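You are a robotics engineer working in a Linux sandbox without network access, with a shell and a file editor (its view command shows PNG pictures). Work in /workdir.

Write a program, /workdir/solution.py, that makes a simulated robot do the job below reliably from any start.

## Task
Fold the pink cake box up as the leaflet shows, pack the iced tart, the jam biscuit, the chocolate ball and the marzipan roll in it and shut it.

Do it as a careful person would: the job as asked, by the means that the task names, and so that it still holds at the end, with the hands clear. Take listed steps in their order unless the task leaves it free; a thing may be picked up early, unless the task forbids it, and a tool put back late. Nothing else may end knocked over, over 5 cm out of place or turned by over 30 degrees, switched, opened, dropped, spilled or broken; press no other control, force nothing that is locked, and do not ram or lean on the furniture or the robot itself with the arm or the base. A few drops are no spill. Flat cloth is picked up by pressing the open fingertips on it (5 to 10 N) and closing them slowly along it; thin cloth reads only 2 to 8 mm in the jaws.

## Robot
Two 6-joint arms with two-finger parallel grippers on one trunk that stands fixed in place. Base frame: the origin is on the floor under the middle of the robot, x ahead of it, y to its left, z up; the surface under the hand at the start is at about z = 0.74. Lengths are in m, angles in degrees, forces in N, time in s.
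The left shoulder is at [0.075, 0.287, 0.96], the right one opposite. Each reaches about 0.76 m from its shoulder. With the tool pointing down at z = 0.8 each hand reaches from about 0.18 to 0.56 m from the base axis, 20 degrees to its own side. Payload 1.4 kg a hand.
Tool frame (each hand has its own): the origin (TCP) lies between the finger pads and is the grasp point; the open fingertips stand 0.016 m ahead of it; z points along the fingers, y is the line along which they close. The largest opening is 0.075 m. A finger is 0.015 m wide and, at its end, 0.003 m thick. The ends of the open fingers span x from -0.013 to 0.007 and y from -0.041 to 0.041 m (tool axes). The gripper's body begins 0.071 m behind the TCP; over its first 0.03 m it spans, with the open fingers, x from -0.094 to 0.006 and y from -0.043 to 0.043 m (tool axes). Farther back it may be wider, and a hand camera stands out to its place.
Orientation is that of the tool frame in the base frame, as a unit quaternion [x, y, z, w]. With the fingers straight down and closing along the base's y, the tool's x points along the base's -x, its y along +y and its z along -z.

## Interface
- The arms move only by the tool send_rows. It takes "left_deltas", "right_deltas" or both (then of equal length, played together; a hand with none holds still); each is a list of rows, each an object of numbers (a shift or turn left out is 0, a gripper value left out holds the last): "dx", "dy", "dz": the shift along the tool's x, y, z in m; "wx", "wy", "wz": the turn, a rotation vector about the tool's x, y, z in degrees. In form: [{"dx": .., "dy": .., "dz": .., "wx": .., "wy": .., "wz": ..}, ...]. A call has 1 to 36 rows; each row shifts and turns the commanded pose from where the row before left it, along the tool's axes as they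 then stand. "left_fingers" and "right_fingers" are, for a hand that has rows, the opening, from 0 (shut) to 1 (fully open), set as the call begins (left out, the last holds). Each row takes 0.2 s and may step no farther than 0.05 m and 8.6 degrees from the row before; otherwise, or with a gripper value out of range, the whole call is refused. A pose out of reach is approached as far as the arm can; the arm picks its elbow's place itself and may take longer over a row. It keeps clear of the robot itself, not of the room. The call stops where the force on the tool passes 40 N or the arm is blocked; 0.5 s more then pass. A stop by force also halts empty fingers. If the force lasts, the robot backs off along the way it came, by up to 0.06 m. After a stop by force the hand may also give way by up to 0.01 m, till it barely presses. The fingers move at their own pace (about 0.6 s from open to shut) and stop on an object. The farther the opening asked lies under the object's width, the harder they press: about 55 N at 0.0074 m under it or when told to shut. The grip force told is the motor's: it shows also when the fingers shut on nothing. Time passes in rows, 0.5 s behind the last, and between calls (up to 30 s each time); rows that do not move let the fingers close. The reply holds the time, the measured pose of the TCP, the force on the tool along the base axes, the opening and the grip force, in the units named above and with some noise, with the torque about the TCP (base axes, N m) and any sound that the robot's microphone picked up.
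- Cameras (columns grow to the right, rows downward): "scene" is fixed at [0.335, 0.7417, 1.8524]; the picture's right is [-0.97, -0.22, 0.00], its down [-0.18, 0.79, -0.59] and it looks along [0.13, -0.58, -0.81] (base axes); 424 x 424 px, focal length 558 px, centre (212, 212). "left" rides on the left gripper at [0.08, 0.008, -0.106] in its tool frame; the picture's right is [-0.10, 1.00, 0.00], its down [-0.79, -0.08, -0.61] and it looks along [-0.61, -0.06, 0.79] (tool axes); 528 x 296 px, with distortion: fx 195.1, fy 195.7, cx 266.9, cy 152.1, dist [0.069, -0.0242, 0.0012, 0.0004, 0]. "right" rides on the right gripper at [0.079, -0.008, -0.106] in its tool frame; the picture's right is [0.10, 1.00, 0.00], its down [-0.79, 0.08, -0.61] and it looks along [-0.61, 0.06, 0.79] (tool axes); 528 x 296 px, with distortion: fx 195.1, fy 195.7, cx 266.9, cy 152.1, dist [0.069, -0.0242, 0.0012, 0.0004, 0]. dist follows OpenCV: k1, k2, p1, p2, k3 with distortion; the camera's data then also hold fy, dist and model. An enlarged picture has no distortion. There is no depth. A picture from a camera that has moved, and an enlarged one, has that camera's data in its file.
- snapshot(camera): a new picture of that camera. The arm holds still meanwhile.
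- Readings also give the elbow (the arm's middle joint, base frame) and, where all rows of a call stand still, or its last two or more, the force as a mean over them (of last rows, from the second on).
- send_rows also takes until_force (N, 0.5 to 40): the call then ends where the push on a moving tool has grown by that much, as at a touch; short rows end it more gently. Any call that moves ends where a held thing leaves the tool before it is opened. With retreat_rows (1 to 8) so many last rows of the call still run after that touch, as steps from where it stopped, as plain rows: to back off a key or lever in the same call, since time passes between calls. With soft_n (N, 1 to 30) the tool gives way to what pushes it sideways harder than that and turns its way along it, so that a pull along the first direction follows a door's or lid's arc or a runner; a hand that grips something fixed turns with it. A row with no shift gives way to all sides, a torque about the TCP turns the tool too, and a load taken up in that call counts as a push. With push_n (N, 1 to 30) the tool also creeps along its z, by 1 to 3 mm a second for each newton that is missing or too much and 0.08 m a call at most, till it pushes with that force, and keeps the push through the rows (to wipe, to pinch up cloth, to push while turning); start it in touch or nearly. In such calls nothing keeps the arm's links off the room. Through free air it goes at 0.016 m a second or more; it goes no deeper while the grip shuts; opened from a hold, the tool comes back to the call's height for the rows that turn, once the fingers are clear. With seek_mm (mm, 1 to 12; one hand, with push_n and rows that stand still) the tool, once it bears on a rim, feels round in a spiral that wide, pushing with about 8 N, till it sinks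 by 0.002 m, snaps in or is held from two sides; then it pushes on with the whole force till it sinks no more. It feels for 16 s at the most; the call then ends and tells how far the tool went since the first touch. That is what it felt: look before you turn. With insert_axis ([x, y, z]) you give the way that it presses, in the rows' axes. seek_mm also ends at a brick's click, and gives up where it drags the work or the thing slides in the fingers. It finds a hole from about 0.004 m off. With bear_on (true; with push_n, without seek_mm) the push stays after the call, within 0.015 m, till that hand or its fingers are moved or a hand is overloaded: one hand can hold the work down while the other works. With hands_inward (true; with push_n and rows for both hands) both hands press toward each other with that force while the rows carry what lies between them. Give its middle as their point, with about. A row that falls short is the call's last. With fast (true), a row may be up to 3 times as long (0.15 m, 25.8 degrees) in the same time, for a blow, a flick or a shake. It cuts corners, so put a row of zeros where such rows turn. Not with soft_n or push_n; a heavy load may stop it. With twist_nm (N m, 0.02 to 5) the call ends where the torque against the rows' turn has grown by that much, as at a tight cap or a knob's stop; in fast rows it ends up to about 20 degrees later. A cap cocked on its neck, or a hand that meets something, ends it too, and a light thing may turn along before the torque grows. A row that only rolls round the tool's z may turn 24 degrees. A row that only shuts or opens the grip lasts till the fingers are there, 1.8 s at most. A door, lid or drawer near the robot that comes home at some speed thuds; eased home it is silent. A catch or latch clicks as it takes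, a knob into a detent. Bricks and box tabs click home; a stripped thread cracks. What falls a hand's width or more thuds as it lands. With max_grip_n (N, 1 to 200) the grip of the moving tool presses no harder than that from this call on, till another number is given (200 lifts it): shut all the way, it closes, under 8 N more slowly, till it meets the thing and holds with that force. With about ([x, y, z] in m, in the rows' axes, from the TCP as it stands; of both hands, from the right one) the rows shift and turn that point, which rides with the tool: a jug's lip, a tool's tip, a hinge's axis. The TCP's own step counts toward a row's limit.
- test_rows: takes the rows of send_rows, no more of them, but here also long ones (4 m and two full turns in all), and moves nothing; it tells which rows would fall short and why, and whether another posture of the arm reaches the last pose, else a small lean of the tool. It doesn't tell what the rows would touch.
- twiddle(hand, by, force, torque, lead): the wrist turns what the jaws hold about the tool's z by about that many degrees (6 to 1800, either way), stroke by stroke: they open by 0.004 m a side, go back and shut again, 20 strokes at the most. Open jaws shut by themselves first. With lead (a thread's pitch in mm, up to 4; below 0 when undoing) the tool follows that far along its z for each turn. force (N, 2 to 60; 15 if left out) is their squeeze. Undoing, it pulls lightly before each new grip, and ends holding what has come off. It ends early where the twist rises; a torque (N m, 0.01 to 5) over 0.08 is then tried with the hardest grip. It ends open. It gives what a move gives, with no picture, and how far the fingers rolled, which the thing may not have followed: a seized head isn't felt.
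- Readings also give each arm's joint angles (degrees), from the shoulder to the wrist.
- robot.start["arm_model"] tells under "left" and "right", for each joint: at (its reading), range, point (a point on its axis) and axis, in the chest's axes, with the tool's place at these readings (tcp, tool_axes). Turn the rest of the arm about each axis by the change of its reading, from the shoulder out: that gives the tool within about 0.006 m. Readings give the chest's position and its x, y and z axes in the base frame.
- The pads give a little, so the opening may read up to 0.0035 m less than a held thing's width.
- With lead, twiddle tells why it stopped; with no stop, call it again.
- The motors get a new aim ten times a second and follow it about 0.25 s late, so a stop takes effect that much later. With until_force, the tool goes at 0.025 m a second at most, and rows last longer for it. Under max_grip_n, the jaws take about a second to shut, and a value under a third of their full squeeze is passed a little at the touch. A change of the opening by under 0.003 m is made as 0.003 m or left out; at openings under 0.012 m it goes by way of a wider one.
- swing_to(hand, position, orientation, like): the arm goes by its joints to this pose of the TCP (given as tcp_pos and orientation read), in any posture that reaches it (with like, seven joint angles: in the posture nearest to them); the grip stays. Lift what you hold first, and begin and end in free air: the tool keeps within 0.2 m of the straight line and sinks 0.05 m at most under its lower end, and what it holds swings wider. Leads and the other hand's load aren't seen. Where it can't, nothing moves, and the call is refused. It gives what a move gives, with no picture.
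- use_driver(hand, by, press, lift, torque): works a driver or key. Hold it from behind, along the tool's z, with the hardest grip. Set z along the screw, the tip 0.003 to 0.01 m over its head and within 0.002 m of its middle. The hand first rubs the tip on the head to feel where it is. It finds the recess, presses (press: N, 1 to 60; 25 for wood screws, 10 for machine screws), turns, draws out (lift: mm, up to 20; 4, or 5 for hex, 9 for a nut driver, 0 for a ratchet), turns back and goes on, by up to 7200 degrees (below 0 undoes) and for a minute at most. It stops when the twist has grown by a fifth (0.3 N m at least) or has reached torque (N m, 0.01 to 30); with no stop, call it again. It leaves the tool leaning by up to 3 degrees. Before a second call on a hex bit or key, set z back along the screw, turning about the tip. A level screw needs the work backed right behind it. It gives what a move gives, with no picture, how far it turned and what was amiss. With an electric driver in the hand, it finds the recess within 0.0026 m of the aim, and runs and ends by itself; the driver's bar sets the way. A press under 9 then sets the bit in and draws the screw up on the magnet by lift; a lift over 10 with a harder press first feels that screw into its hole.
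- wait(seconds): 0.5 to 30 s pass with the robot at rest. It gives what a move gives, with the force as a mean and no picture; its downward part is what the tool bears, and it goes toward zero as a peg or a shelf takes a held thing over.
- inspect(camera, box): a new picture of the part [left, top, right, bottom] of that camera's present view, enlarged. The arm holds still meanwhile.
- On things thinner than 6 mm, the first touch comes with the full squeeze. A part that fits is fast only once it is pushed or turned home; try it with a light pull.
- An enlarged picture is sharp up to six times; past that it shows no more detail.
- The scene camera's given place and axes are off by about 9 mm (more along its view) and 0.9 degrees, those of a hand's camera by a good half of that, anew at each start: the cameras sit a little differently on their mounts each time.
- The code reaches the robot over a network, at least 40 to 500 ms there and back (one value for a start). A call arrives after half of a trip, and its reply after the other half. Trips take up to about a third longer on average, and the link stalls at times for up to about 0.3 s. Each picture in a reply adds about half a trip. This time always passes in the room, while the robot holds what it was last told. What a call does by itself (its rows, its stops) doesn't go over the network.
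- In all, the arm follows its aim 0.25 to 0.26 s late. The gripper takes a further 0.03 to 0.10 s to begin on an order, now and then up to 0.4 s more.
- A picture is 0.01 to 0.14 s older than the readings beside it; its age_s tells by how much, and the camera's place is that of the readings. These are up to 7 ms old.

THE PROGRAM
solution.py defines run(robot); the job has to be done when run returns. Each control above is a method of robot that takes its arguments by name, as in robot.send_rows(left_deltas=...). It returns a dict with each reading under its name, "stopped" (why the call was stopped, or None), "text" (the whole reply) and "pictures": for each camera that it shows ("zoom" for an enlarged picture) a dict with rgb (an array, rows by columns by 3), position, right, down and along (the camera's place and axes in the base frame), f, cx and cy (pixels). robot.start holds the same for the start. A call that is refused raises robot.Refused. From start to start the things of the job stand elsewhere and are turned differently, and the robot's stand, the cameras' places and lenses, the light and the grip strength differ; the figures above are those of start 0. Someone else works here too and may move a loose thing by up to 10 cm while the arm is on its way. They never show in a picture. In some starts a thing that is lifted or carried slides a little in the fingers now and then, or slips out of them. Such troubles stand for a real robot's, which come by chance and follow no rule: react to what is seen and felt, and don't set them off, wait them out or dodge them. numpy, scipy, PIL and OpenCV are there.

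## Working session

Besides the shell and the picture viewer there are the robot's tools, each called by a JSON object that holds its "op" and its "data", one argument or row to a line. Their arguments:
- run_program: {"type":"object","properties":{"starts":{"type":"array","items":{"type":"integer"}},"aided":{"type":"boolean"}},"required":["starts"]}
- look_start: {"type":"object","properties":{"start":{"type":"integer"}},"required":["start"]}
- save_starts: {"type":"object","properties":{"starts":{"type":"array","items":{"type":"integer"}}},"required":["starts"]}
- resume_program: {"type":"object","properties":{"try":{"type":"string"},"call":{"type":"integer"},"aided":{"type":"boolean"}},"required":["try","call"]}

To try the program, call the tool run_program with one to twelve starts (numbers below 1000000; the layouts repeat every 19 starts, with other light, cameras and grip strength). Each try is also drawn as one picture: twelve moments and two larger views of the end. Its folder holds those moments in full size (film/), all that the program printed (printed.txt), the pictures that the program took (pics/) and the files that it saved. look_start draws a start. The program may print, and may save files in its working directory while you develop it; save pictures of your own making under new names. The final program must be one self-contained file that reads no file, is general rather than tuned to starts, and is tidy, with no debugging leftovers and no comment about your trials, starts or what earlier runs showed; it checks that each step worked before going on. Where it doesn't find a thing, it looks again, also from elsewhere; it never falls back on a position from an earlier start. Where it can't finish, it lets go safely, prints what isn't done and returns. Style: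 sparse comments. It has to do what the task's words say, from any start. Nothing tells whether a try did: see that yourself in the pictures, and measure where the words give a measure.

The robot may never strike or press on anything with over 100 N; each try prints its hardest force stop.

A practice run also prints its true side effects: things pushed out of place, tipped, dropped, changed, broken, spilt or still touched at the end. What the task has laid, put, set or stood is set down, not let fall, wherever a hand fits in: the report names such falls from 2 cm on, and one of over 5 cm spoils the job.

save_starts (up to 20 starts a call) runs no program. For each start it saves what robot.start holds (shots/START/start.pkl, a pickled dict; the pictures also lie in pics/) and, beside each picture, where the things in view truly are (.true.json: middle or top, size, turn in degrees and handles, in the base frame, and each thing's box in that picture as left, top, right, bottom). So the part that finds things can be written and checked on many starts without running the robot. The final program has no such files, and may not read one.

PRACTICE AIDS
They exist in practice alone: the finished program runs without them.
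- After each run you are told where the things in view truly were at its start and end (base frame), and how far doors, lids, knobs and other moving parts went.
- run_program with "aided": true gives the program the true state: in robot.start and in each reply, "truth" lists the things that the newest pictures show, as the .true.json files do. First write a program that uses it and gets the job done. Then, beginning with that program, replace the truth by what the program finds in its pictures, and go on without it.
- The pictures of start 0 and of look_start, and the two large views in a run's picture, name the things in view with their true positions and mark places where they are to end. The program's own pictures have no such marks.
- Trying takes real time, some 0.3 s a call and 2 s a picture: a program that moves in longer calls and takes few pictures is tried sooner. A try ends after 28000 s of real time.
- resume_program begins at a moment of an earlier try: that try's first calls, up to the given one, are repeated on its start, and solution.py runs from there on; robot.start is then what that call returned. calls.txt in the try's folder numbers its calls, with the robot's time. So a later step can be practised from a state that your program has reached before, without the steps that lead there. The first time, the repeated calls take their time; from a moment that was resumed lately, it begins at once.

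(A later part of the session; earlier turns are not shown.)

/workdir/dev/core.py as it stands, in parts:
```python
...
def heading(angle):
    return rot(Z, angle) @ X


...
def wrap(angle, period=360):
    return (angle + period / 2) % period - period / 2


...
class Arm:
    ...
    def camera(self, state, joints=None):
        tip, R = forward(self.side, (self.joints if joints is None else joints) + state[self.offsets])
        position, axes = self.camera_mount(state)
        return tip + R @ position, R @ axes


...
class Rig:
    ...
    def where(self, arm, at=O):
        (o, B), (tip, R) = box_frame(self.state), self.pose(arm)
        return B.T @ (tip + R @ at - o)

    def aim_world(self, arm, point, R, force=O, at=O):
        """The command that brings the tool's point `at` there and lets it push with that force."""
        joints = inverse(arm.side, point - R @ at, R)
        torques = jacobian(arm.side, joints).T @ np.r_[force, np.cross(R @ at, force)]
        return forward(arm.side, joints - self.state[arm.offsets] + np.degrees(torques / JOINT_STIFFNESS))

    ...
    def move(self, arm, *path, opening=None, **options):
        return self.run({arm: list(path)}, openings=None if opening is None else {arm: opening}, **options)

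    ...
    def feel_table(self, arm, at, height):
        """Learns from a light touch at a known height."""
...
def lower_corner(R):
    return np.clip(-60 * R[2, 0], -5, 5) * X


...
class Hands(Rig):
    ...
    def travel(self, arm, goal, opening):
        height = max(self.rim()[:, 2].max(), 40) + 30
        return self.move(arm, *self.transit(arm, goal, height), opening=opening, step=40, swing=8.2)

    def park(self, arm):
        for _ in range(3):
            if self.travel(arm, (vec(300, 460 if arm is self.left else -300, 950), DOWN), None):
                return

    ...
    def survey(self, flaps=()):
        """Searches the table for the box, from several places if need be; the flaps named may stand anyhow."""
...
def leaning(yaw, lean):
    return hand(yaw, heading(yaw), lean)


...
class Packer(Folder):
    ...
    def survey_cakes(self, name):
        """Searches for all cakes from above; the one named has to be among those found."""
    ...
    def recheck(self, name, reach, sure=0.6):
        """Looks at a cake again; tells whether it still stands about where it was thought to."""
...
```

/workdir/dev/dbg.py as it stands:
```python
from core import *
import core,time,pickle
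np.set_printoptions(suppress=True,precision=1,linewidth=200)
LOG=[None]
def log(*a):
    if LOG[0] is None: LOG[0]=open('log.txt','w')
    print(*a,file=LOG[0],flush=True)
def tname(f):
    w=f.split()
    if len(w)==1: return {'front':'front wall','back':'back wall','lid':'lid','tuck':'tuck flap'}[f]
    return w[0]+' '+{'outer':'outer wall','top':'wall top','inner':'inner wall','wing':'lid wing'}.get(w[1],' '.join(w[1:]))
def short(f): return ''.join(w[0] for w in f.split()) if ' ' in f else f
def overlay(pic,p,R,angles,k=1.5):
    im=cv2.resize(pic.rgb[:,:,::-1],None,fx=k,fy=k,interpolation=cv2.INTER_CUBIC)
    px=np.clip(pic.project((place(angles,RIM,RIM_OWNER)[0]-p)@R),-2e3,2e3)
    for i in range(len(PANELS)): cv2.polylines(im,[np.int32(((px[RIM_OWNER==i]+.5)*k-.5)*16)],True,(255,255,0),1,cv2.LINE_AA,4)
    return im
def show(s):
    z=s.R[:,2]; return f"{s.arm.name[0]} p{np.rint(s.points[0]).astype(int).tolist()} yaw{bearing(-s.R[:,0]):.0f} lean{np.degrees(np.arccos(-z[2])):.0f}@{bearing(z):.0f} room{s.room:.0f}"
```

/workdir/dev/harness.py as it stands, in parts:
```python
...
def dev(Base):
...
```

View /workdir/m.png

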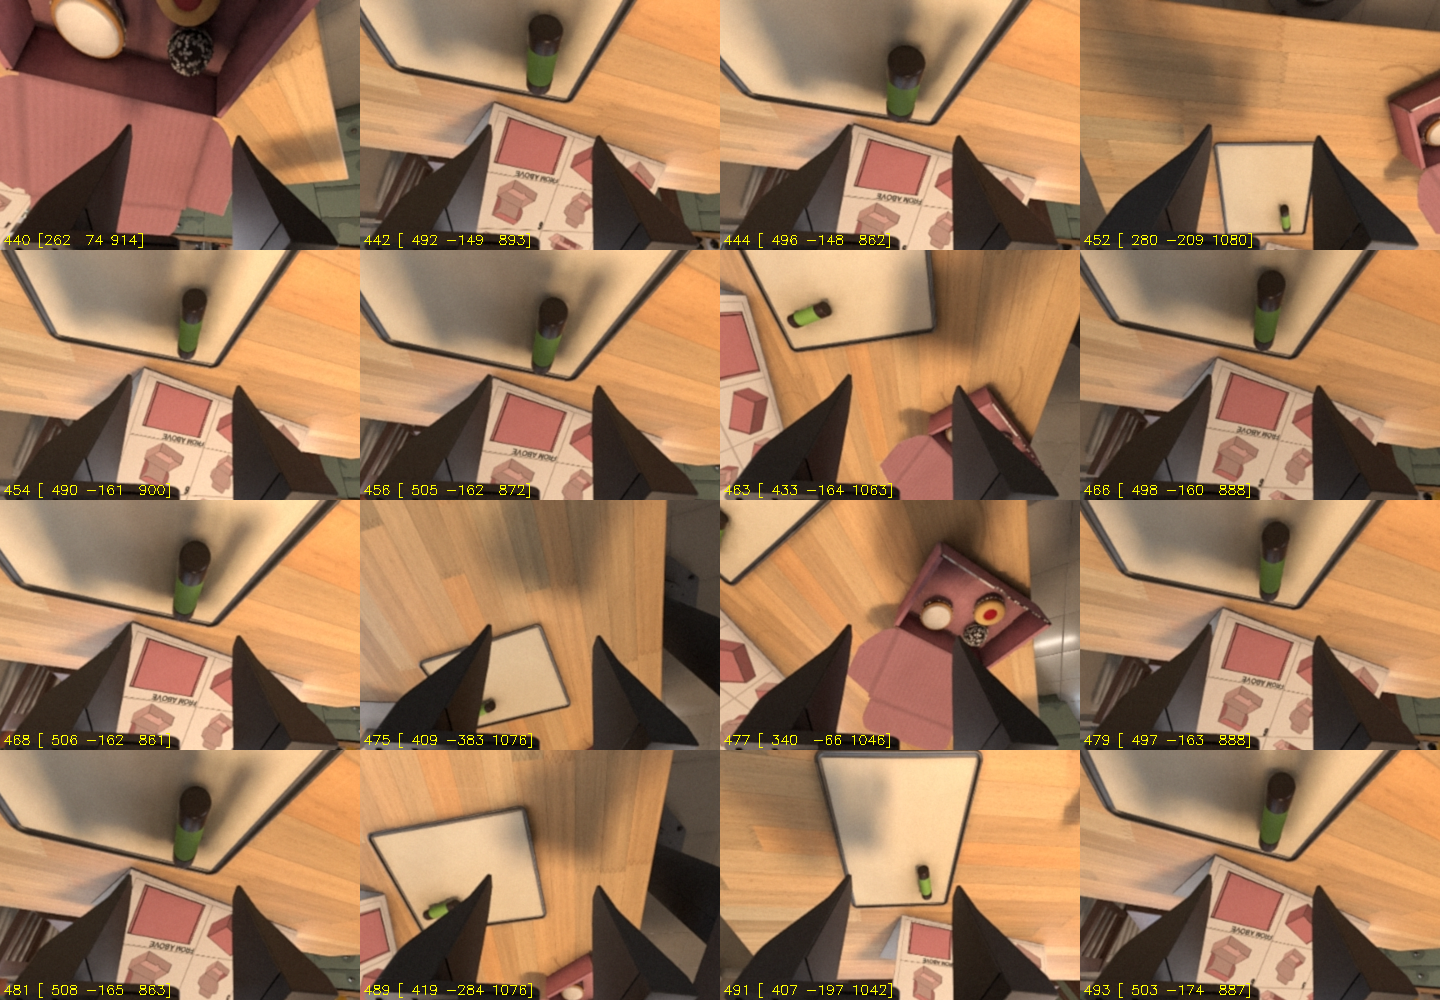

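```bash
cd /workdir; grep -n "def run" -A42 src/c_rig.py; grep -n "def feel_table" -A14 src/c_rig.py; for r in 1[01][0-9] 127 130; do echo $r: $(grep -h -B1 -E "s offset" runs/${r}_start*/log.txt | grep -c "held thing") of $(grep -h -E "s offset" runs/${r}_start*/log.txt | wc -l); done
```

```text
153:    def run(self, paths, step=25, swing=7.5, openings=None, pause=0, **options):
154-        """Plays the arms' lists of commands together; tells whether they ran to their end."""
155-        plans = {}
156-        for arm, path in paths.items():
157-            plans[arm], path = [], [arm.lead(pose) for pose in path]
158-            for start, goal in zip([arm.sent] + path, path or [arm.sent]):
159-                plans[arm] += rows_between(start, goal, step, swing)
160-        length = max(map(len, plans.values())) + pause
161-        for first in range(0, length, 36):
162-            arguments = dict(options)
163-            for arm, plan in plans.items():
164-                plan += [({'dx': 0.0}, plan[-1][1])] * (length - len(plan))
165-                arguments[arm.name + '_deltas'] = [row for row, _ in plan[first:first + 36]]
166-                arm.sent = plan[first:first + 36][-1][1]
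167-            for arm, opening in (openings or {}).items():
168-                arguments[arm.name + '_fingers'] = float(np.clip(opening / 75, 0, 1))
169-            self.take(self.robot.send_rows(**arguments))
170-            if self.stopped:
171-                self.recover(plans)
172-                return False
173-        return True
174-
175-    def recover(self, movers):
176-        """A stop takes the push off both hands; the one that only held something gets its push back."""
177-        reason = self.stopped
178-        holders = {arm: [arm.command] for arm in self.arms if arm not in movers and arm.name not in reason}
179-        for arm in movers if reason == 'out of reach' else self.arms:
180-            arm.halt()
181-        pushing = any(np.linalg.norm(path[0][0] - arm.reading[0]) > 12 for arm, path in holders.items())
182-        if pushing and reason != 'out of reach':
183-            self.run(holders, step=12)
184-        self.stopped = reason
185-
186-    def interrupted(self):
187-        return self.stopped not in (None, 'out of reach')
188-
189-    def move(self, arm, *path, opening=None, **options):
190-        return self.run({arm: list(path)}, openings=None if opening is None else {arm: opening}, **options)
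191-
192-    def wait(self, seconds):
193-        self.take(self.robot.wait(seconds=seconds))
194-
195-    def transit(self, arm, goal, height):
248:    def feel_table(self, arm, at, height):
249-        """Learns from a light touch at a known height."""
250-        def level(state):
251-            tip, R = forward(arm.side, arm.joints + state[arm.offsets])
252-            return (tip + R @ at)[2:] - TABLE
253-
254-        self.note(f'touch {level(self.state)[0] - height:.1f}')
255-        self.update(level, np.r_[arm.offsets], height, 1, 30)
256-
257-    def calibrate(self, arm, picture):
258-        """Learns how the camera sits from where it sees the open fingertips."""
259-        def apexes(state):
260-            position, axes = arm.camera_mount(state)
261-            return picture.project((FINGER_APEXES - position) @ axes).ravel()
262-
1[01][0-9]: 5 of 139
127: 34 of 71
130: 3 of 12
```

```bash
cd /workdir; cat > gx.py <<'E'
import sys; sys.path.insert(0,'/workdir/dev')
from harness import *
CONTACT={'iced tart':49.7,'jam biscuit':43.5,'chocolate ball':38.5,'marzipan roll':24.2}
def rd(g):
    a=g.right; return f"{a.width:.1f}/{a.squeeze:.1f}{'!' if g.stopped else ''}"
def close(g,name,k):
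    a,w=g.right,CAKES[name].width; out=[]
    def mv(**kw): g.move(a,**kw); out.append(rd(g))
    if k=='A': mv(opening=0.8*w,max_grip_n=3,pause=6)
    if k=='B': mv(opening=0.84*w,max_grip_n=3,pause=6)
    if k=='C': mv(opening=0.8*w,max_grip_n=2,pause=6)
    if k=='D':
        t=round(0.85*w); mv(opening=t+6,pause=1); mv(opening=t+3,pause=1); mv(opening=t,pause=2)
    if k=='E': mv(opening=0,max_grip_n=2,pause=8)
    if k=='F':
        t=round(0.85*w); mv(opening=t+4,pause=1); mv(opening=t,pause=2)
    return out
def experiment(robot,kinds,n=12):
    g=dev(Closer)(robot); g.shots=[]; g.verbose=False; g.park(g.right); g.survey(); g.park(g.left)
    seed=int(abs(robot.start['right_tcp_pos'][0]*1e4+np.asarray(robot.start['pictures']['scene']['rgb']).sum()))
    rng=np.random.default_rng(seed); arm=g.right; first=seed%len(kinds)
    g.survey_cakes('iced tart')
    for i,name in enumerate(CAKES):
        if name not in g.cakes: continue
        k=kinds[(first+i)%len(kinds)]; cake=CAKES[name]
        plan=g.plan(name,[g.cakes[name].foot],range(-90,91,30)); corner=lower_corner(leaning(0,plan.lean))
        def aim(height,force=O,side=0,along=0):
            _,foot,axis=g.cakes[name]; yaw=plan.take if axis is None else plan.take+wrap(axis-plan.take,180); R=leaning(yaw,plan.lean)
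            return g.aim_world(arm,foot+(1+along)*heading(yaw)+side*heading(yaw+90)+(height-R[2]@corner)*Z,R,force)
        g.travel(arm,aim(80),75)
        if not g.recheck(name,40): log('lost',name); continue
        g.move(arm,aim(52),step=15)
        if not g.recheck(name,15): log('lost',name); continue
        (eye,axes),find=arm.camera(g.state),g.cakes[name]; ray=axes.T@(find.foot+15*Z-eye); wide=min(75,cake.width+26)
        g.move(arm,aim(52),aim(8),step=10,opening=wide); g.move(arm,aim(-3,-6*Z),step=4,pause=1)
        g.feel_table(arm,corner,find.foot[2]-TABLE)
        eye,axes=arm.camera(g.state,arm.looked_from); middle=eye+axes@ray*(find.foot[2]+15-eye[2])/(axes[2]@ray)
        g.cakes[name]=find._replace(foot=vec(*middle[:2],find.foot[2]))
        for j in range(n):
            s,h=(0,2) if j==0 else (rng.uniform(-4,4),rng.uniform(0,3.5))
            g.move(arm,aim(h,O,s),step=8,pause=1)
            o=close(g,name,k)
            log('G',k,name.split()[1],j,f'side {s:.0f} h {g.where(arm,corner)[2]-find.foot[2]+TABLE:.1f}',*o)
            g.move(arm,opening=wide,max_grip_n=200)
        g.move(arm,aim(85),step=15,opening=75)
E
cat > solution.py <<'E'
import sys; sys.path.insert(0,'/workdir'); from gx import *
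@guard
def run(robot): experiment(robot,'ABCD')
E
```

```text
(no output)
```

{"op": "run_program", "data": {
  "starts": [73104,73508,70671,72851,72970,72441,73003,73205,73306,73407,73609,73811],
  "aided": true
}}

```text
start 73104: the program ran to its end; ended at 309 s after 162 calls; force stops 0; side effects: none; picture: runs/132_start73104/film.png
truly, at the start (base frame, m): pink cake box middle [0.336, 0.183, 0.741], turned -122.0 degrees; iced tart middle [0.547, -0.304, 0.756], turned -168.0 degrees; pink cake box inside top [0.339, 0.181, 0.742], turned -122.0 degrees; jam biscuit middle [0.453, -0.323, 0.756], turned -168.0 degrees; chocolate ball middle [0.522, -0.186, 0.759], turned -168.0 degrees; marzipan roll middle [0.428, -0.206, 0.756], turned -162.0 degrees; pink cake box right outer wall middle [0.274, 0.084, 0.741], turned to -0.0 degrees (shut 90.0, open 0.0); pink cake box right wall top middle [0.259, 0.06, 0.741], turned to 0.0 degrees (shut 90.0, open 0.0); pink cake box right inner wall middle [0.244, 0.036, 0.741], turned to 0.0 degrees (shut 90.0, open 0.0); pink cake box right front ear middle [0.205, 0.13, 0.741], turned to -0.0 degrees (shut 90.0, open 0.0); pink cake box right back ear middle [0.346, 0.042, 0.741], turned to 0.0 degrees (shut 90.0, open 0.0); pink cake box front wall middle [0.264, 0.228, 0.741], turned to 0.0 degrees (shut 90.0, open 0.0); cake sheet middle [0.487, -0.255, 0.744], turned -168.0 degrees; pink cake box back wall middle [0.407, 0.138, 0.741], turned to -0.0 degrees (shut 90.0, open 0.0); pink cake box right lid wing middle [0.426, 0.007, 0.741], turned to 0.0 degrees (shut 90.0, open 0.0); pink cake box lid middle [0.478, 0.094, 0.741], turned to -0.0 degrees (shut 90.0, open 0.0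)
truly, at the end (base frame, m): pink cake box middle [0.336, 0.183, 0.741], turned -122.0 degrees; iced tart middle [0.569, -0.343, 0.756], turned -165.0 degrees; pink cake box inside top [0.339, 0.181, 0.742], turned -122.0 degrees; jam biscuit middle [0.46, -0.327, 0.756], turned -172.0 degrees; chocolate ball middle [0.535, -0.227, 0.759], turned -171.0 degrees; marzipan roll middle [0.444, -0.246, 0.756], turned -158.0 degrees; cake sheet middle [0.508, -0.297, 0.744], turned -163.0 degrees; pink cake box right lid wing middle [0.426, 0.007, 0.741], turned to 0.0 degrees (shut 90.0, open 0.0); pink cake box left front ear middle [0.326, 0.324, 0.741], turned to -0.0 degrees (shut 90.0, open 0.0); pink cake box right back ear middle [0.346, 0.042, 0.741], turned to 0.0 degrees (shut 90.0, open 0.0); pink cake box left inner wall middle [0.427, 0.33, 0.741], turned to 0.0 degrees (shut 90.0, open 0.0); pink cake box left wall top middle [0.413, 0.306, 0.741], turned to 0.0 degrees (shut 90.0, open 0.0); pink cake box tuck flap middle [0.546, 0.052, 0.741], turned to -0.0 degrees (shut 90.0, open 0.0); pink cake box left outer wall middle [0.398, 0.282, 0.741], turned to -0.0 degrees (shut 90.0, open 0.0); pink cake box lid middle [0.478, 0.094, 0.741], turned to -0.0 degrees (shut 90.0, open 0.0); pink cake box front wall middle [0.264, 0.228, 0.741], turned to 0.0 degrees (shut 90.0, open 0.0)
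truly, parts that move: pink cake box right outer wall turns from 90 (shut) to 0 (open) degrees: -0 at the start, -0 to -0 on the way, -0 at the end; pink cake box right wall top turns from 90 (shut) to 0 (open) degrees: 0 at the start, 0 to 0 on the way, 0 at the end; pink cake box right inner wall turns from 90 (shut) to 0 (open) degrees: 0 at the start, 0 to 0 on the way, 0 at the end; pink cake box right front ear turns from 90 (shut) to 0 (open) degrees: -0 at the start, -0 to -0 on the way, -0 at the end; pink cake box right back ear turns from 90 (shut) to 0 (open) degrees: 0 at the start, 0 to 0 on the way, 0 at the end; pink cake box front wall turns from 90 (shut) to 0 (open) degrees: 0 at the start, 0 to 0 on the way, 0 at the end; pink cake box back wall turns from 90 (shut) to 0 (open) degrees: -0 at the start, -0 to -0 on the way, -0 at the end; pink cake box right lid wing turns from 90 (shut) to 0 (open) degrees: 0 at the start, 0 to 0 on the way, 0 at the end

start 73508: the program ran to its end; ended at 376 s after 205 calls; force stops 0; side effects: cakebox roll broken; picture: runs/132_start73508/film.png
truly, at the start (base frame, m): pink cake box middle [0.458, 0.169, 0.741], turned -88.0 degrees; iced tart middle [0.51, -0.221, 0.756], turned 95.0 degrees; pink cake box inside top [0.462, 0.169, 0.742], turned -88.0 degrees; jam biscuit middle [0.501, -0.125, 0.756], turned 95.0 degrees; chocolate ball middle [0.629, -0.209, 0.759], turned 95.0 degrees; marzipan roll middle [0.62, -0.114, 0.756], turned 101.0 degrees; pink cake box right front ear middle [0.378, 0.053, 0.741], turned to -0.0 degrees (shut 90.0, open 0.0); pink cake box front wall middle [0.374, 0.167, 0.741], turned to 0.0 degrees (shut 90.0, open 0.0); pink cake box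 right outer wall middle [0.461, 0.052, 0.741], turned to -0.0 degrees (shut 90.0, open 0.0); pink cake box left front ear middle [0.372, 0.281, 0.741], turned to -0.0 degrees (shut 90.0, open 0.0); pink cake box right wall top middle [0.462, 0.024, 0.741], turned to 0.0 degrees (shut 90.0, open 0.0); pink cake box right inner wall middle [0.463, -0.004, 0.741], turned to 0.0 degrees (shut 90.0, open 0.0); pink cake box left outer wall middle [0.455, 0.286, 0.741], turned to -0.0 degrees (shut 90.0, open 0.0); pink cake box right back ear middle [0.544, 0.057, 0.741], turned to 0.0 degrees (shut 90.0, open 0.0); pink cake box left wall top middle [0.454, 0.314, 0.741], turned to 0.0 degrees (shut 90.0, open 0.0); pink cake box back wall middle [0.543, 0.171, 0.741], turned to -0.0 degrees (shut 90.0, open 0.0)
truly, at the end (base frame, m): pink cake box middle [0.458, 0.169, 0.741], turned -88.0 degrees; iced tart middle [0.506, -0.222, 0.756], turned 92.0 degrees; pink cake box inside top [0.462, 0.169, 0.742], turned -88.0 degrees; jam biscuit middle [0.501, -0.123, 0.756], turned 103.0 degrees; chocolate ball middle [0.629, -0.207, 0.759], turned 89.0 degrees; marzipan roll middle [0.62, -0.114, 0.756], turned 103.0 degrees; cake sheet middle [0.565, -0.167, 0.744], turned 95.0 degrees; pink cake box right back ear middle [0.544, 0.057, 0.741], turned to 0.0 degrees (shut 90.0, open 0.0); pink cake box right inner wall middle [0.463, -0.004, 0.741], turned to 0.0 degrees (shut 90.0, open 0.0); pink cake box right lid wing middle [0.631, 0.072, 0.741], turned to 0.0 degrees (shut 90.0, open 0.0); pink cake box right wall top middle [0.462, 0.024, 0.741], turned to 0.0 degrees (shut 90.0, open 0.0); pink cake box right outer wall middle [0.461, 0.052, 0.741], turned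 to -0.0 degrees (shut 90.0, open 0.0); cake box leaflet middle [0.869, 0.031, 0.873], turned -105.0 degrees; pink cake box left front ear middle [0.372, 0.281, 0.741], turned to -0.0 degrees (shut 90.0, open 0.0); pink cake box left inner wall middle [0.453, 0.342, 0.741], turned to 0.0 degrees (shut 90.0, open 0.0); pink cake box lid middle [0.626, 0.174, 0.741], turned to 0.0 degrees (shut 90.0, open 0.0)
truly, parts that move: pink cake box right front ear turns from 90 (shut) to 0 (open) degrees: -0 at the start, -0 to -0 on the way, -0 at the end; pink cake box front wall turns from 90 (shut) to 0 (open) degrees: 0 at the start, 0 to 0 on the way, 0 at the end; pink cake box right outer wall turns from 90 (shut) to 0 (open) degrees: -0 at the start, -0 to -0 on the way, -0 at the end; pink cake box left front ear turns from 90 (shut) to 0 (open) degrees: -0 at the start, -0 to -0 on the way, -0 at the end; pink cake box right wall top turns from 90 (shut) to 0 (open) degrees: 0 at the start, 0 to 0 on the way, 0 at the end; pink cake box right inner wall turns from 90 (shut) to 0 (open) degrees: 0 at the start, 0 to 0 on the way, 0 at the end; pink cake box left outer wall turns from 90 (shut) to 0 (open) degrees: -0 at the start, -0 to -0 on the way, -0 at the end; pink cake box right back ear turns from 90 (shut) to 0 (open) degrees: 0 at the start, 0 to 0 on the way, 0 at the end

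start 70671: the program ran to its end; ended at 375 s after 203 calls; force stops 0; side effects: cakebox cave broken; cakebox roll broken; picture: runs/132_start70671/film.png
truly, at the start (base frame, m): pink cake box middle [0.304, 0.107, 0.741], turned -93.0 degrees; iced tart middle [0.414, -0.267, 0.756], turned 144.0 degrees; pink cake box inside top [0.308, 0.107, 0.742], turned -93.0 degrees; jam biscuit middle [0.336, -0.211, 0.756], turned 144.0 degrees; chocolate ball middle [0.484, -0.17, 0.759], turned 144.0 degrees; marzipan roll middle [0.406, -0.114, 0.756], turned 150.0 degrees; cake sheet middle [0.41, -0.191, 0.744], turned 144.0 degrees; pink cake box right inner wall middle [0.296, -0.066, 0.741], turned to 0.0 degrees (shut 90.0, open 0.0); pink cake box front wall middle [0.22, 0.112, 0.741], turned to 0.0 degrees (shut 90.0, open 0.0); pink cake box right front ear middle [0.216, -0.002, 0.741], turned to -0.0 degrees (shut 90.0, open 0.0); pink cake box right outer wall middle [0.298, -0.009, 0.741], turned to -0.0 degrees (shut 90.0, open 0.0); pink cake box right wall top middle [0.297, -0.038, 0.741], turned to 0.0 degrees (shut 90.0, open 0.0); pink cake box right back ear middle [0.381, -0.01, 0.741], turned to 0.0 degrees (shut 90.0, open 0.0); pink cake box back wall middle [0.388, 0.103, 0.741], turned to -0.0 degrees (shut 90.0, open 0.0); pink cake box left front ear middle [0.227, 0.225, 0.741], turned to -0.0 degrees (shut 90.0, open 0.0); pink cake box left outer wall middle [0.31, 0.224, 0.741], turned to -0.0 degrees (shut 90.0, open 0.0)
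truly, at the end (base frame, m): pink cake box middle [0.304, 0.107, 0.741], turned -93.0 degrees; iced tart middle [0.415, -0.262, 0.756], turned 151.0 degrees; pink cake box inside top [0.308, 0.107, 0.742], turned -93.0 degrees; jam biscuit middle [0.338, -0.208, 0.756], turned 147.0 degrees; chocolate ball middle [0.483, -0.168, 0.759], turned 144.0 degrees; marzipan roll middle [0.405, -0.114, 0.756], turned 148.0 degrees; cake sheet middle [0.411, -0.189, 0.744], turned 145.0 degrees; pink cake box right back ear middle [0.381, -0.01, 0.741], turned to 0.0 degrees (shut 90.0, open 0.0); pink cake box right inner wall middle [0.296, -0.066, 0.741], turned to 0.0 degrees (shut 90.0, open 0.0); pink cake box right lid wing middle [0.469, -0.002, 0.741], turned to 0.0 degrees (shut 90.0, open 0.0); pink cake box right wall top middle [0.297, -0.038, 0.741], turned to 0.0 degrees (shut 90.0, open 0.0); pink cake box right outer wall middle [0.298, -0.009, 0.741], turned to -0.0 degrees (shut 90.0, open 0.0); pink cake box back wall middle [0.388, 0.103, 0.741], turned to -0.0 degrees (shut 90.0, open 0.0); pink cake box right front ear middle [0.216, -0.002, 0.741], turned to -0.0 degrees (shut 90.0, open 0.0); pink cake box lid middle [0.472, 0.099, 0.741], turned to -0.0 degrees (shut 90.0, open 0.0); pink cake box tuck flap middle [0.552, 0.095, 0.741], turned to -0.0 degrees (shut 90.0, open 0.0)
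truly, parts that move: pink cake box right inner wall turns from 90 (shut) to 0 (open) degrees: 0 at the start, 0 to 0 on the way, 0 at the end; pink cake box front wall turns from 90 (shut) to 0 (open) degrees: 0 at the start, 0 to 0 on the way, 0 at the end; pink cake box right front ear turns from 90 (shut) to 0 (open) degrees: -0 at the start, -0 to -0 on the way, -0 at the end; pink cake box right outer wall turns from 90 (shut) to 0 (open) degrees: -0 at the start, -0 to -0 on the way, -0 at the end; pink cake box right wall top turns from 90 (shut) to 0 (open) degrees: 0 at the start, 0 to 0 on the way, 0 at the end; pink cake box right back ear turns from 90 (shut) to 0 (open) degrees: 0 at the start, 0 to 0 on the way, 0 at the end; pink cake box back wall turns from 90 (shut) to 0 (open) degrees: -0 at the start, -0 to -0 on the way, -0 at the end; pink cake box left front ear turns from 90 (shut) to 0 (open) degrees: -0 at the start, -0 to -0 on the way, -0 at the end

start 72851: the program ran to its end; ended at 202 s after 103 calls; force stops 0; side effects: cakebox ball broken; picture: runs/132_start72851/film.png
truly, at the start (base frame, m): pink cake box middle [0.488, 0.182, 0.741], turned -62.0 degrees; iced tart middle [0.53, -0.366, 0.756], turned 103.0 degrees; pink cake box inside top [0.492, 0.184, 0.742], turned -62.0 degrees; jam biscuit middle [0.509, -0.273, 0.756], turned 103.0 degrees; chocolate ball middle [0.647, -0.34, 0.759], turned 103.0 degrees; marzipan roll middle [0.626, -0.246, 0.756], turned 109.0 degrees; pink cake box front wall middle [0.414, 0.142, 0.741], turned to 0.0 degrees (shut 90.0, open 0.0); pink cake box right front ear middle [0.47, 0.042, 0.741], turned to -0.0 degrees (shut 90.0, open 0.0); pink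 cake box left front ear middle [0.361, 0.243, 0.741], turned to -0.0 degrees (shut 90.0, open 0.0); pink cake box right outer wall middle [0.544, 0.079, 0.741], turned to -0.0 degrees (shut 90.0, open 0.0); pink cake box right wall top middle [0.557, 0.054, 0.741], turned to 0.0 degrees (shut 90.0, open 0.0); pink cake box right inner wall middle [0.571, 0.029, 0.741], turned to 0.0 degrees (shut 90.0, open 0.0); pink cake box left outer wall middle [0.433, 0.285, 0.741], turned to -0.0 degrees (shut 90.0, open 0.0); pink cake box left wall top middle [0.419, 0.31, 0.741], turned to 0.0 degrees (shut 90.0, open 0.0); pink cake box left inner wall middle [0.406, 0.334, 0.741], turned to 0.0 degrees (shut 90.0, open 0.0); pink cake box back wall middle [0.563, 0.222, 0.741], turned to -0.0 degrees (shut 90.0, open 0.0)
truly, at the end (base frame, m): pink cake box middle [0.488, 0.182, 0.741], turned -62.0 degrees; iced tart middle [0.536, -0.371, 0.756], turned 101.0 degrees; pink cake box inside top [0.492, 0.184, 0.742], turned -62.0 degrees; jam biscuit middle [0.569, -0.283, 0.756], turned 102.0 degrees; chocolate ball middle [0.652, -0.335, 0.759], turned 102.0 degrees; marzipan roll middle [0.631, -0.257, 0.756], turned 108.0 degrees; cake sheet middle [0.583, -0.318, 0.744], turned 101.0 degrees; pink cake box left inner wall middle [0.406, 0.334, 0.741], turned to 0.0 degrees (shut 90.0, open 0.0); pink cake box right inner wall middle [0.571, 0.029, 0.741], turned to 0.0 degrees (shut 90.0, open 0.0); pink cake box left wall top middle [0.419, 0.31, 0.741], turned to 0.0 degrees (shut 90.0, open 0.0); pink cake box left outer wall middle [0.433, 0.285, 0.741], turned to -0.0 degrees (shut 90.0, open 0.0); pink cake box left front ear middle [0.361, 0.243, 0.741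], turned to -0.0 degrees (shut 90.0, open 0.0); pink cake box right wall top middle [0.557, 0.054, 0.741], turned to 0.0 degrees (shut 90.0, open 0.0); pink cake box left back ear middle [0.507, 0.322, 0.741], turned to 0.0 degrees (shut 90.0, open 0.0); pink cake box right front ear middle [0.47, 0.042, 0.741], turned to -0.0 degrees (shut 90.0, open 0.0); pink cake box right outer wall middle [0.544, 0.079, 0.741], turned to -0.0 degrees (shut 90.0, open 0.0)
truly, parts that move: pink cake box front wall turns from 90 (shut) to 0 (open) degrees: 0 at the start, 0 to 0 on the way, 0 at the end; pink cake box right front ear turns from 90 (shut) to 0 (open) degrees: -0 at the start, -0 to -0 on the way, -0 at the end; pink cake box left front ear turns from 90 (shut) to 0 (open) degrees: -0 at the start, -0 to -0 on the way, -0 at the end; pink cake box right outer wall turns from 90 (shut) to 0 (open) degrees: -0 at the start, -0 to -0 on the way, -0 at the end; pink cake box right wall top turns from 90 (shut) to 0 (open) degrees: 0 at the start, 0 to 0 on the way, 0 at the end; pink cake box right inner wall turns from 90 (shut) to 0 (open) degrees: 0 at the start, 0 to 0 on the way, 0 at the end; pink cake box left outer wall turns from 90 (shut) to 0 (open) degrees: -0 at the start, -0 to -0 on the way, -0 at the end; pink cake box left wall top turns from 90 (shut) to 0 (open) degrees: 0 at the start, 0 to 0 on the way, 0 at the end

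start 72970: the program ran to its end; ended at 353 s after 203 calls; force stops 0; side effects: cakebox ball broken; picture: runs/132_start72970/film.png
truly, at the start (base frame, m): pink cake box middle [0.304, 0.107, 0.741], turned -93.0 degrees; iced tart middle [0.414, -0.267, 0.756], turned 144.0 degrees; pink cake box inside top [0.308, 0.107, 0.742], turned -93.0 degrees; jam biscuit middle [0.336, -0.211, 0.756], turned 144.0 degrees; chocolate ball middle [0.484, -0.17, 0.759], turned 144.0 degrees; marzipan roll middle [0.406, -0.114, 0.756], turned 150.0 degrees; pink cake box back wall middle [0.388, 0.103, 0.741], turned to -0.0 degrees (shut 90.0, open 0.0); pink cake box right outer wall middle [0.298, -0.009, 0.741], turned to -0.0 degrees (shut 90.0, open 0.0); pink cake box front wall middle [0.22, 0.112, 0.741], turned to 0.0 degrees (shut 90.0, open 0.0); cake sheet middle [0.41, -0.191, 0.744], turned 144.0 degrees; pink cake box right back ear middle [0.381, -0.01, 0.741], turned to 0.0 degrees (shut 90.0, open 0.0); pink cake box right wall top middle [0.297, -0.038, 0.741], turned to 0.0 degrees (shut 90.0, open 0.0); pink cake box right front ear middle [0.216, -0.002, 0.741], turned to -0.0 degrees (shut 90.0, open 0.0); pink cake box right inner wall middle [0.296, -0.066, 0.741], turned to 0.0 degrees (shut 90.0, open 0.0); pink cake box left outer wall middle [0.31, 0.224, 0.741], turned to -0.0 degrees (shut 90.0, open 0.0); pink cake box lid middle [0.472, 0.099, 0.741], turned to -0.0 degrees (shut 90.0, open 0.0)
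truly, at the end (base frame, m): pink cake box middle [0.304, 0.107, 0.741], turned -93.0 degrees; iced tart middle [0.414, -0.264, 0.756], turned 139.0 degrees; pink cake box inside top [0.308, 0.107, 0.742], turned -93.0 degrees; jam biscuit middle [0.328, -0.208, 0.756], turned 147.0 degrees; chocolate ball middle [0.484, -0.161, 0.759], turned 149.0 degrees; marzipan roll middle [0.406, -0.113, 0.756], turned 149.0 degrees; cake sheet middle [0.41, -0.187, 0.744], turned 145.0 degrees; pink cake box right back ear middle [0.381, -0.01, 0.741], turned to 0.0 degrees (shut 90.0, open 0.0); pink cake box right inner wall middle [0.296, -0.066, 0.741], turned to 0.0 degrees (shut 90.0, open 0.0); pink cake box right lid wing middle [0.469, -0.002, 0.741], turned to 0.0 degrees (shut 90.0, open 0.0); pink cake box right wall top middle [0.297, -0.038, 0.741], turned to 0.0 degrees (shut 90.0, open 0.0); pink cake box right outer wall middle [0.298, -0.009, 0.741], turned to -0.0 degrees (shut 90.0, open 0.0); pink cake box back wall middle [0.388, 0.103, 0.741], turned to -0.0 degrees (shut 90.0, open 0.0); pink cake box right front ear middle [0.216, -0.002, 0.741], turned to -0.0 degrees (shut 90.0, open 0.0); pink cake box lid middle [0.472, 0.099, 0.741], turned to -0.0 degrees (shut 90.0, open 0.0); pink cake box tuck flap middle [0.552, 0.095, 0.741], turned to -0.0 degrees (shut 90.0, open 0.0)
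truly, parts that move: pink cake box back wall turns from 90 (shut) to 0 (open) degrees: -0 at the start, -0 to -0 on the way, -0 at the end; pink cake box right outer wall turns from 90 (shut) to 0 (open) degrees: -0 at the start, -0 to -0 on the way, -0 at the end; pink cake box front wall turns from 90 (shut) to 0 (open) degrees: 0 at the start, 0 to 0 on the way, 0 at the end; pink cake box right back ear turns from 90 (shut) to 0 (open) degrees: 0 at the start, 0 to 0 on the way, 0 at the end; pink cake box right wall top turns from 90 (shut) to 0 (open) degrees: 0 at the start, 0 to 0 on the way, 0 at the end; pink cake box right front ear turns from 90 (shut) to 0 (open) degrees: -0 at the start, -0 to -0 on the way, -0 at the end; pink cake box right inner wall turns from 90 (shut) to 0 (open) degrees: 0 at the start, 0 to 0 on the way, 0 at the end; pink cake box left outer wall turns from 90 (shut) to 0 (open) degrees: -0 at the start, -0 to -0 on the way, -0 at the end

start 72441: the program ran to its end; ended at 362 s after 203 calls; force stops 0; side effects: none; picture: runs/132_start72441/film.png
truly, at the start (base frame, m): pink cake box middle [0.364, 0.221, 0.741], turned -141.0 degrees; iced tart middle [0.468, -0.179, 0.756], turned -45.0 degrees; pink cake box inside top [0.366, 0.217, 0.742], turned -141.0 degrees; jam biscuit middle [0.536, -0.247, 0.756], turned -45.0 degrees; chocolate ball middle [0.384, -0.265, 0.759], turned -45.0 degrees; marzipan roll middle [0.452, -0.332, 0.756], turned -39.0 degrees; pink cake box right back ear middle [0.328, 0.084, 0.741], turned to 0.0 degrees (shut 90.0, open 0.0); pink cake box right outer wall middle [0.273, 0.146, 0.741], turned to -0.0 degrees (shut 90.0, open 0.0); pink cake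 box right wall top middle [0.251, 0.128, 0.741], turned to 0.0 degrees (shut 90.0, open 0.0); pink cake box right inner wall middle [0.23, 0.111, 0.741], turned to 0.0 degrees (shut 90.0, open 0.0); pink cake box right lid wing middle [0.393, 0.024, 0.741], turned to 0.0 degrees (shut 90.0, open 0.0); pink cake box back wall middle [0.417, 0.155, 0.741], turned to -0.0 degrees (shut 90.0, open 0.0); pink cake box lid middle [0.47, 0.091, 0.741], turned to 0.0 degrees (shut 90.0, open 0.0); pink cake box right front ear middle [0.223, 0.212, 0.741], turned to -0.0 degrees (shut 90.0, open 0.0); pink cake box front wall middle [0.31, 0.286, 0.741], turned to 0.0 degrees (shut 90.0, open 0.0); pink cake box tuck flap middle [0.521, 0.029, 0.741], turned to 0.0 degrees (shut 90.0, open 0.0)
truly, at the end (base frame, m): pink cake box middle [0.364, 0.221, 0.741], turned -141.0 degrees; iced tart middle [0.469, -0.184, 0.756], turned -39.0 degrees; pink cake box inside top [0.366, 0.217, 0.742], turned -141.0 degrees; jam biscuit middle [0.533, -0.249, 0.756], turned -47.0 degrees; chocolate ball middle [0.383, -0.264, 0.759], turned -36.0 degrees; marzipan roll middle [0.448, -0.327, 0.756], turned -38.0 degrees; cake sheet middle [0.461, -0.253, 0.744], turned -44.0 degrees; pink cake box left front ear middle [0.399, 0.357, 0.741], turned to -0.0 degrees (shut 90.0, open 0.0); pink cake box front wall middle [0.31, 0.286, 0.741], turned to 0.0 degrees (shut 90.0, open 0.0); pink cake box left outer wall middle [0.454, 0.295, 0.741], turned to -0.0 degrees (shut 90.0, open 0.0); pink cake box left wall top middle [0.476, 0.313, 0.741], turned to 0.0 degrees (shut 90.0, open 0.0); pink cake box left inner wall middle [0.498, 0.33, 0.741], turned to 0.0 degrees (shut 90.0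, open 0.0); pink cake box right front ear middle [0.223, 0.212, 0.741], turned to -0.0 degrees (shut 90.0, open 0.0); pink cake box right lid wing middle [0.393, 0.024, 0.741], turned to 0.0 degrees (shut 90.0, open 0.0); pink cake box left back ear middle [0.505, 0.229, 0.741], turned to 0.0 degrees (shut 90.0, open 0.0); pink cake box tuck flap middle [0.521, 0.029, 0.741], turned to 0.0 degrees (shut 90.0, open 0.0)
truly, parts that move: pink cake box right back ear turns from 90 (shut) to 0 (open) degrees: 0 at the start, 0 to 0 on the way, 0 at the end; pink cake box right outer wall turns from 90 (shut) to 0 (open) degrees: -0 at the start, -0 to -0 on the way, -0 at the end; pink cake box right wall top turns from 90 (shut) to 0 (open) degrees: 0 at the start, 0 to 0 on the way, 0 at the end; pink cake box right inner wall turns from 90 (shut) to 0 (open) degrees: 0 at the start, 0 to 0 on the way, 0 at the end; pink cake box right lid wing turns from 90 (shut) to 0 (open) degrees: 0 at the start, 0 to 0 on the way, 0 at the end; pink cake box back wall turns from 90 (shut) to 0 (open) degrees: -0 at the start, -0 to -0 on the way, -0 at the end; pink cake box lid turns from 90 (shut) to 0 (open) degrees: 0 at the start, 0 to 0 on the way, 0 at the end; pink cake box right front ear turns from 90 (shut) to 0 (open) degrees: -0 at the start, -0 to -0 on the way, -0 at the end

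start 73003: the program ran to its end; ended at 358 s after 205 calls; force stops 0; side effects: cakebox tart broken; picture: runs/132_start73003/film.png
truly, at the start (base frame, m): pink cake box middle [0.488, 0.182, 0.741], turned -62.0 degrees; iced tart middle [0.53, -0.366, 0.756], turned 103.0 degrees; pink cake box inside top [0.492, 0.184, 0.742], turned -62.0 degrees; jam biscuit middle [0.509, -0.273, 0.756], turned 103.0 degrees; chocolate ball middle [0.647, -0.34, 0.759], turned 103.0 degrees; marzipan roll middle [0.626, -0.246, 0.756], turned 109.0 degrees; pink cake box front wall middle [0.414, 0.142, 0.741], turned to 0.0 degrees (shut 90.0, open 0.0); pink cake box right front ear middle [0.47, 0.042, 0.741], turned to -0.0 degrees (shut 90.0, open 0.0); pink cake box left front ear middle [0.361, 0.243, 0.741], turned to -0.0 degrees (shut 90.0, open 0.0); pink cake box right outer wall middle [0.544, 0.079, 0.741], turned to -0.0 degrees (shut 90.0, open 0.0); pink cake box right wall top middle [0.557, 0.054, 0.741], turned to 0.0 degrees (shut 90.0, open 0.0); pink cake box left outer wall middle [0.433, 0.285, 0.741], turned to -0.0 degrees (shut 90.0, open 0.0); pink cake box right inner wall middle [0.571, 0.029, 0.741], turned to 0.0 degrees (shut 90.0, open 0.0); pink cake box left wall top middle [0.419, 0.31, 0.741], turned to 0.0 degrees (shut 90.0, open 0.0); pink cake box left inner wall middle [0.406, 0.334, 0.741], turned to 0.0 degrees (shut 90.0, open 0.0); pink cake box back wall middle [0.563, 0.222, 0.741], turned to -0.0 degrees (shut 90.0, open 0.0)
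truly, at the end (base frame, m): pink cake box middle [0.488, 0.182, 0.741], turned -62.0 degrees; iced tart middle [0.535, -0.384, 0.756], turned 100.0 degrees; pink cake box inside top [0.492, 0.184, 0.742], turned -62.0 degrees; jam biscuit middle [0.519, -0.288, 0.756], turned 100.0 degrees; chocolate ball middle [0.657, -0.35, 0.759], turned 103.0 degrees; marzipan roll middle [0.633, -0.258, 0.756], turned 107.0 degrees; cake sheet middle [0.586, -0.323, 0.744], turned 101.0 degrees; pink cake box left inner wall middle [0.406, 0.334, 0.741], turned to 0.0 degrees (shut 90.0, open 0.0); pink cake box left wall top middle [0.419, 0.31, 0.741], turned to 0.0 degrees (shut 90.0, open 0.0); pink cake box right inner wall middle [0.571, 0.029, 0.741], turned to 0.0 degrees (shut 90.0, open 0.0); pink cake box left outer wall middle [0.433, 0.285, 0.741], turned to -0.0 degrees (shut 90.0, open 0.0); pink cake box left front ear middle [0.361, 0.243, 0.741], turned to -0.0 degrees (shut 90.0, open 0.0); pink cake box right wall top middle [0.557, 0.054, 0.741], turned to 0.0 degrees (shut 90.0, open 0.0); pink cake box left back ear middle [0.507, 0.322, 0.741], turned to 0.0 degrees (shut 90.0, open 0.0); pink cake box right front ear middle [0.47, 0.042, 0.741], turned to -0.0 degrees (shut 90.0, open 0.0); pink cake box right outer wall middle [0.544, 0.079, 0.741], turned to -0.0 degrees (shut 90.0, open 0.0)
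truly, parts that move: pink cake box front wall turns from 90 (shut) to 0 (open) degrees: 0 at the start, 0 to 0 on the way, 0 at the end; pink cake box right front ear turns from 90 (shut) to 0 (open) degrees: -0 at the start, -0 to -0 on the way, -0 at the end; pink cake box left front ear turns from 90 (shut) to 0 (open) degrees: -0 at the start, -0 to -0 on the way, -0 at the end; pink cake box right outer wall turns from 90 (shut) to 0 (open) degrees: -0 at the start, -0 to -0 on the way, -0 at the end; pink cake box right wall top turns from 90 (shut) to 0 (open) degrees: 0 at the start, 0 to 0 on the way, 0 at the end; pink cake box left outer wall turns from 90 (shut) to 0 (open) degrees: -0 at the start, -0 to -0 on the way, -0 at the end; pink cake box right inner wall turns from 90 (shut) to 0 (open) degrees: 0 at the start, 0 to 0 on the way, 0 at the end; pink cake box left wall top turns from 90 (shut) to 0 (open) degrees: 0 at the start, 0 to 0 on the way, 0 at the end

start 73205: the program ran to its end; ended at 387 s after 203 calls; force stops 0; side effects: cakebox ball broken; cakebox roll broken; picture: runs/132_start73205/film.png
truly, at the start (base frame, m): pink cake box middle [0.336, 0.229, 0.741], turned -94.0 degrees; iced tart middle [0.392, -0.104, 0.756], turned -33.0 degrees; pink cake box inside top [0.34, 0.228, 0.742], turned -94.0 degrees; jam biscuit middle [0.472, -0.156, 0.756], turned -33.0 degrees; chocolate ball middle [0.327, -0.205, 0.759], turned -33.0 degrees; marzipan roll middle [0.408, -0.257, 0.756], turned -27.0 degrees; cake sheet middle [0.4, -0.181, 0.744], turned -33.0 degrees; pink cake box right outer wall middle [0.327, 0.112, 0.741], turned to -0.0 degrees (shut 90.0, open 0.0); pink cake box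 right front ear middle [0.245, 0.121, 0.741], turned to -0.0 degrees (shut 90.0, open 0.0); pink cake box right wall top middle [0.325, 0.084, 0.741], turned to 0.0 degrees (shut 90.0, open 0.0); pink cake box right inner wall middle [0.323, 0.056, 0.741], turned to 0.0 degrees (shut 90.0, open 0.0); pink cake box front wall middle [0.252, 0.235, 0.741], turned to 0.0 degrees (shut 90.0, open 0.0); pink cake box right back ear middle [0.41, 0.109, 0.741], turned to 0.0 degrees (shut 90.0, open 0.0); pink cake box back wall middle [0.421, 0.222, 0.741], turned to -0.0 degrees (shut 90.0, open 0.0); pink cake box right lid wing middle [0.498, 0.114, 0.741], turned to 0.0 degrees (shut 90.0, open 0.0); pink cake box left outer wall middle [0.345, 0.345, 0.741], turned to -0.0 degrees (shut 90.0, open 0.0)
truly, at the end (base frame, m): pink cake box middle [0.336, 0.229, 0.741], turned -94.0 degrees; iced tart middle [0.4, -0.099, 0.756], turned -37.0 degrees; pink cake box inside top [0.34, 0.228, 0.742], turned -94.0 degrees; jam biscuit middle [0.476, -0.139, 0.756], turned -32.0 degrees; chocolate ball middle [0.319, -0.195, 0.759], turned -36.0 degrees; marzipan roll middle [0.408, -0.242, 0.756], turned -28.0 degrees; cake sheet middle [0.401, -0.165, 0.744], turned -30.0 degrees; pink cake box left inner wall middle [0.35, 0.401, 0.741], turned to 0.0 degrees (shut 90.0, open 0.0); pink cake box left wall top middle [0.347, 0.374, 0.741], turned to 0.0 degrees (shut 90.0, open 0.0); pink cake box left front ear middle [0.262, 0.349, 0.741], turned to -0.0 degrees (shut 90.0, open 0.0); pink cake box left outer wall middle [0.345, 0.345, 0.741], turned to -0.0 degrees (shut 90.0, open 0.0); pink cake box left back ear middle [0.428, 0.336, 0.741], turned to 0.0 degrees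 (shut 90.0, open 0.0); pink cake box front wall middle [0.252, 0.235, 0.741], turned to 0.0 degrees (shut 90.0, open 0.0); pink cake box right inner wall middle [0.323, 0.056, 0.741], turned to 0.0 degrees (shut 90.0, open 0.0); pink cake box left lid wing middle [0.514, 0.317, 0.741], turned to 0.0 degrees (shut 90.0, open 0.0); pink cake box back wall middle [0.421, 0.222, 0.741], turned to -0.0 degrees (shut 90.0, open 0.0)
truly, parts that move: pink cake box right outer wall turns from 90 (shut) to 0 (open) degrees: -0 at the start, -0 to -0 on the way, -0 at the end; pink cake box right front ear turns from 90 (shut) to 0 (open) degrees: -0 at the start, -0 to -0 on the way, -0 at the end; pink cake box right wall top turns from 90 (shut) to 0 (open) degrees: 0 at the start, 0 to 0 on the way, 0 at the end; pink cake box right inner wall turns from 90 (shut) to 0 (open) degrees: 0 at the start, 0 to 0 on the way, 0 at the end; pink cake box front wall turns from 90 (shut) to 0 (open) degrees: 0 at the start, 0 to 0 on the way, 0 at the end; pink cake box right back ear turns from 90 (shut) to 0 (open) degrees: 0 at the start, 0 to 0 on the way, 0 at the end; pink cake box back wall turns from 90 (shut) to 0 (open) degrees: -0 at the start, -0 to -0 on the way, -0 at the end; pink cake box right lid wing turns from 90 (shut) to 0 (open) degrees: 0 at the start, 0 to 0 on the way, 0 at the end

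start 73306: the program ran to its end; ended at 359 s after 203 calls; force stops 0; side effects: cakebox roll broken; picture: runs/132_start73306/film.png
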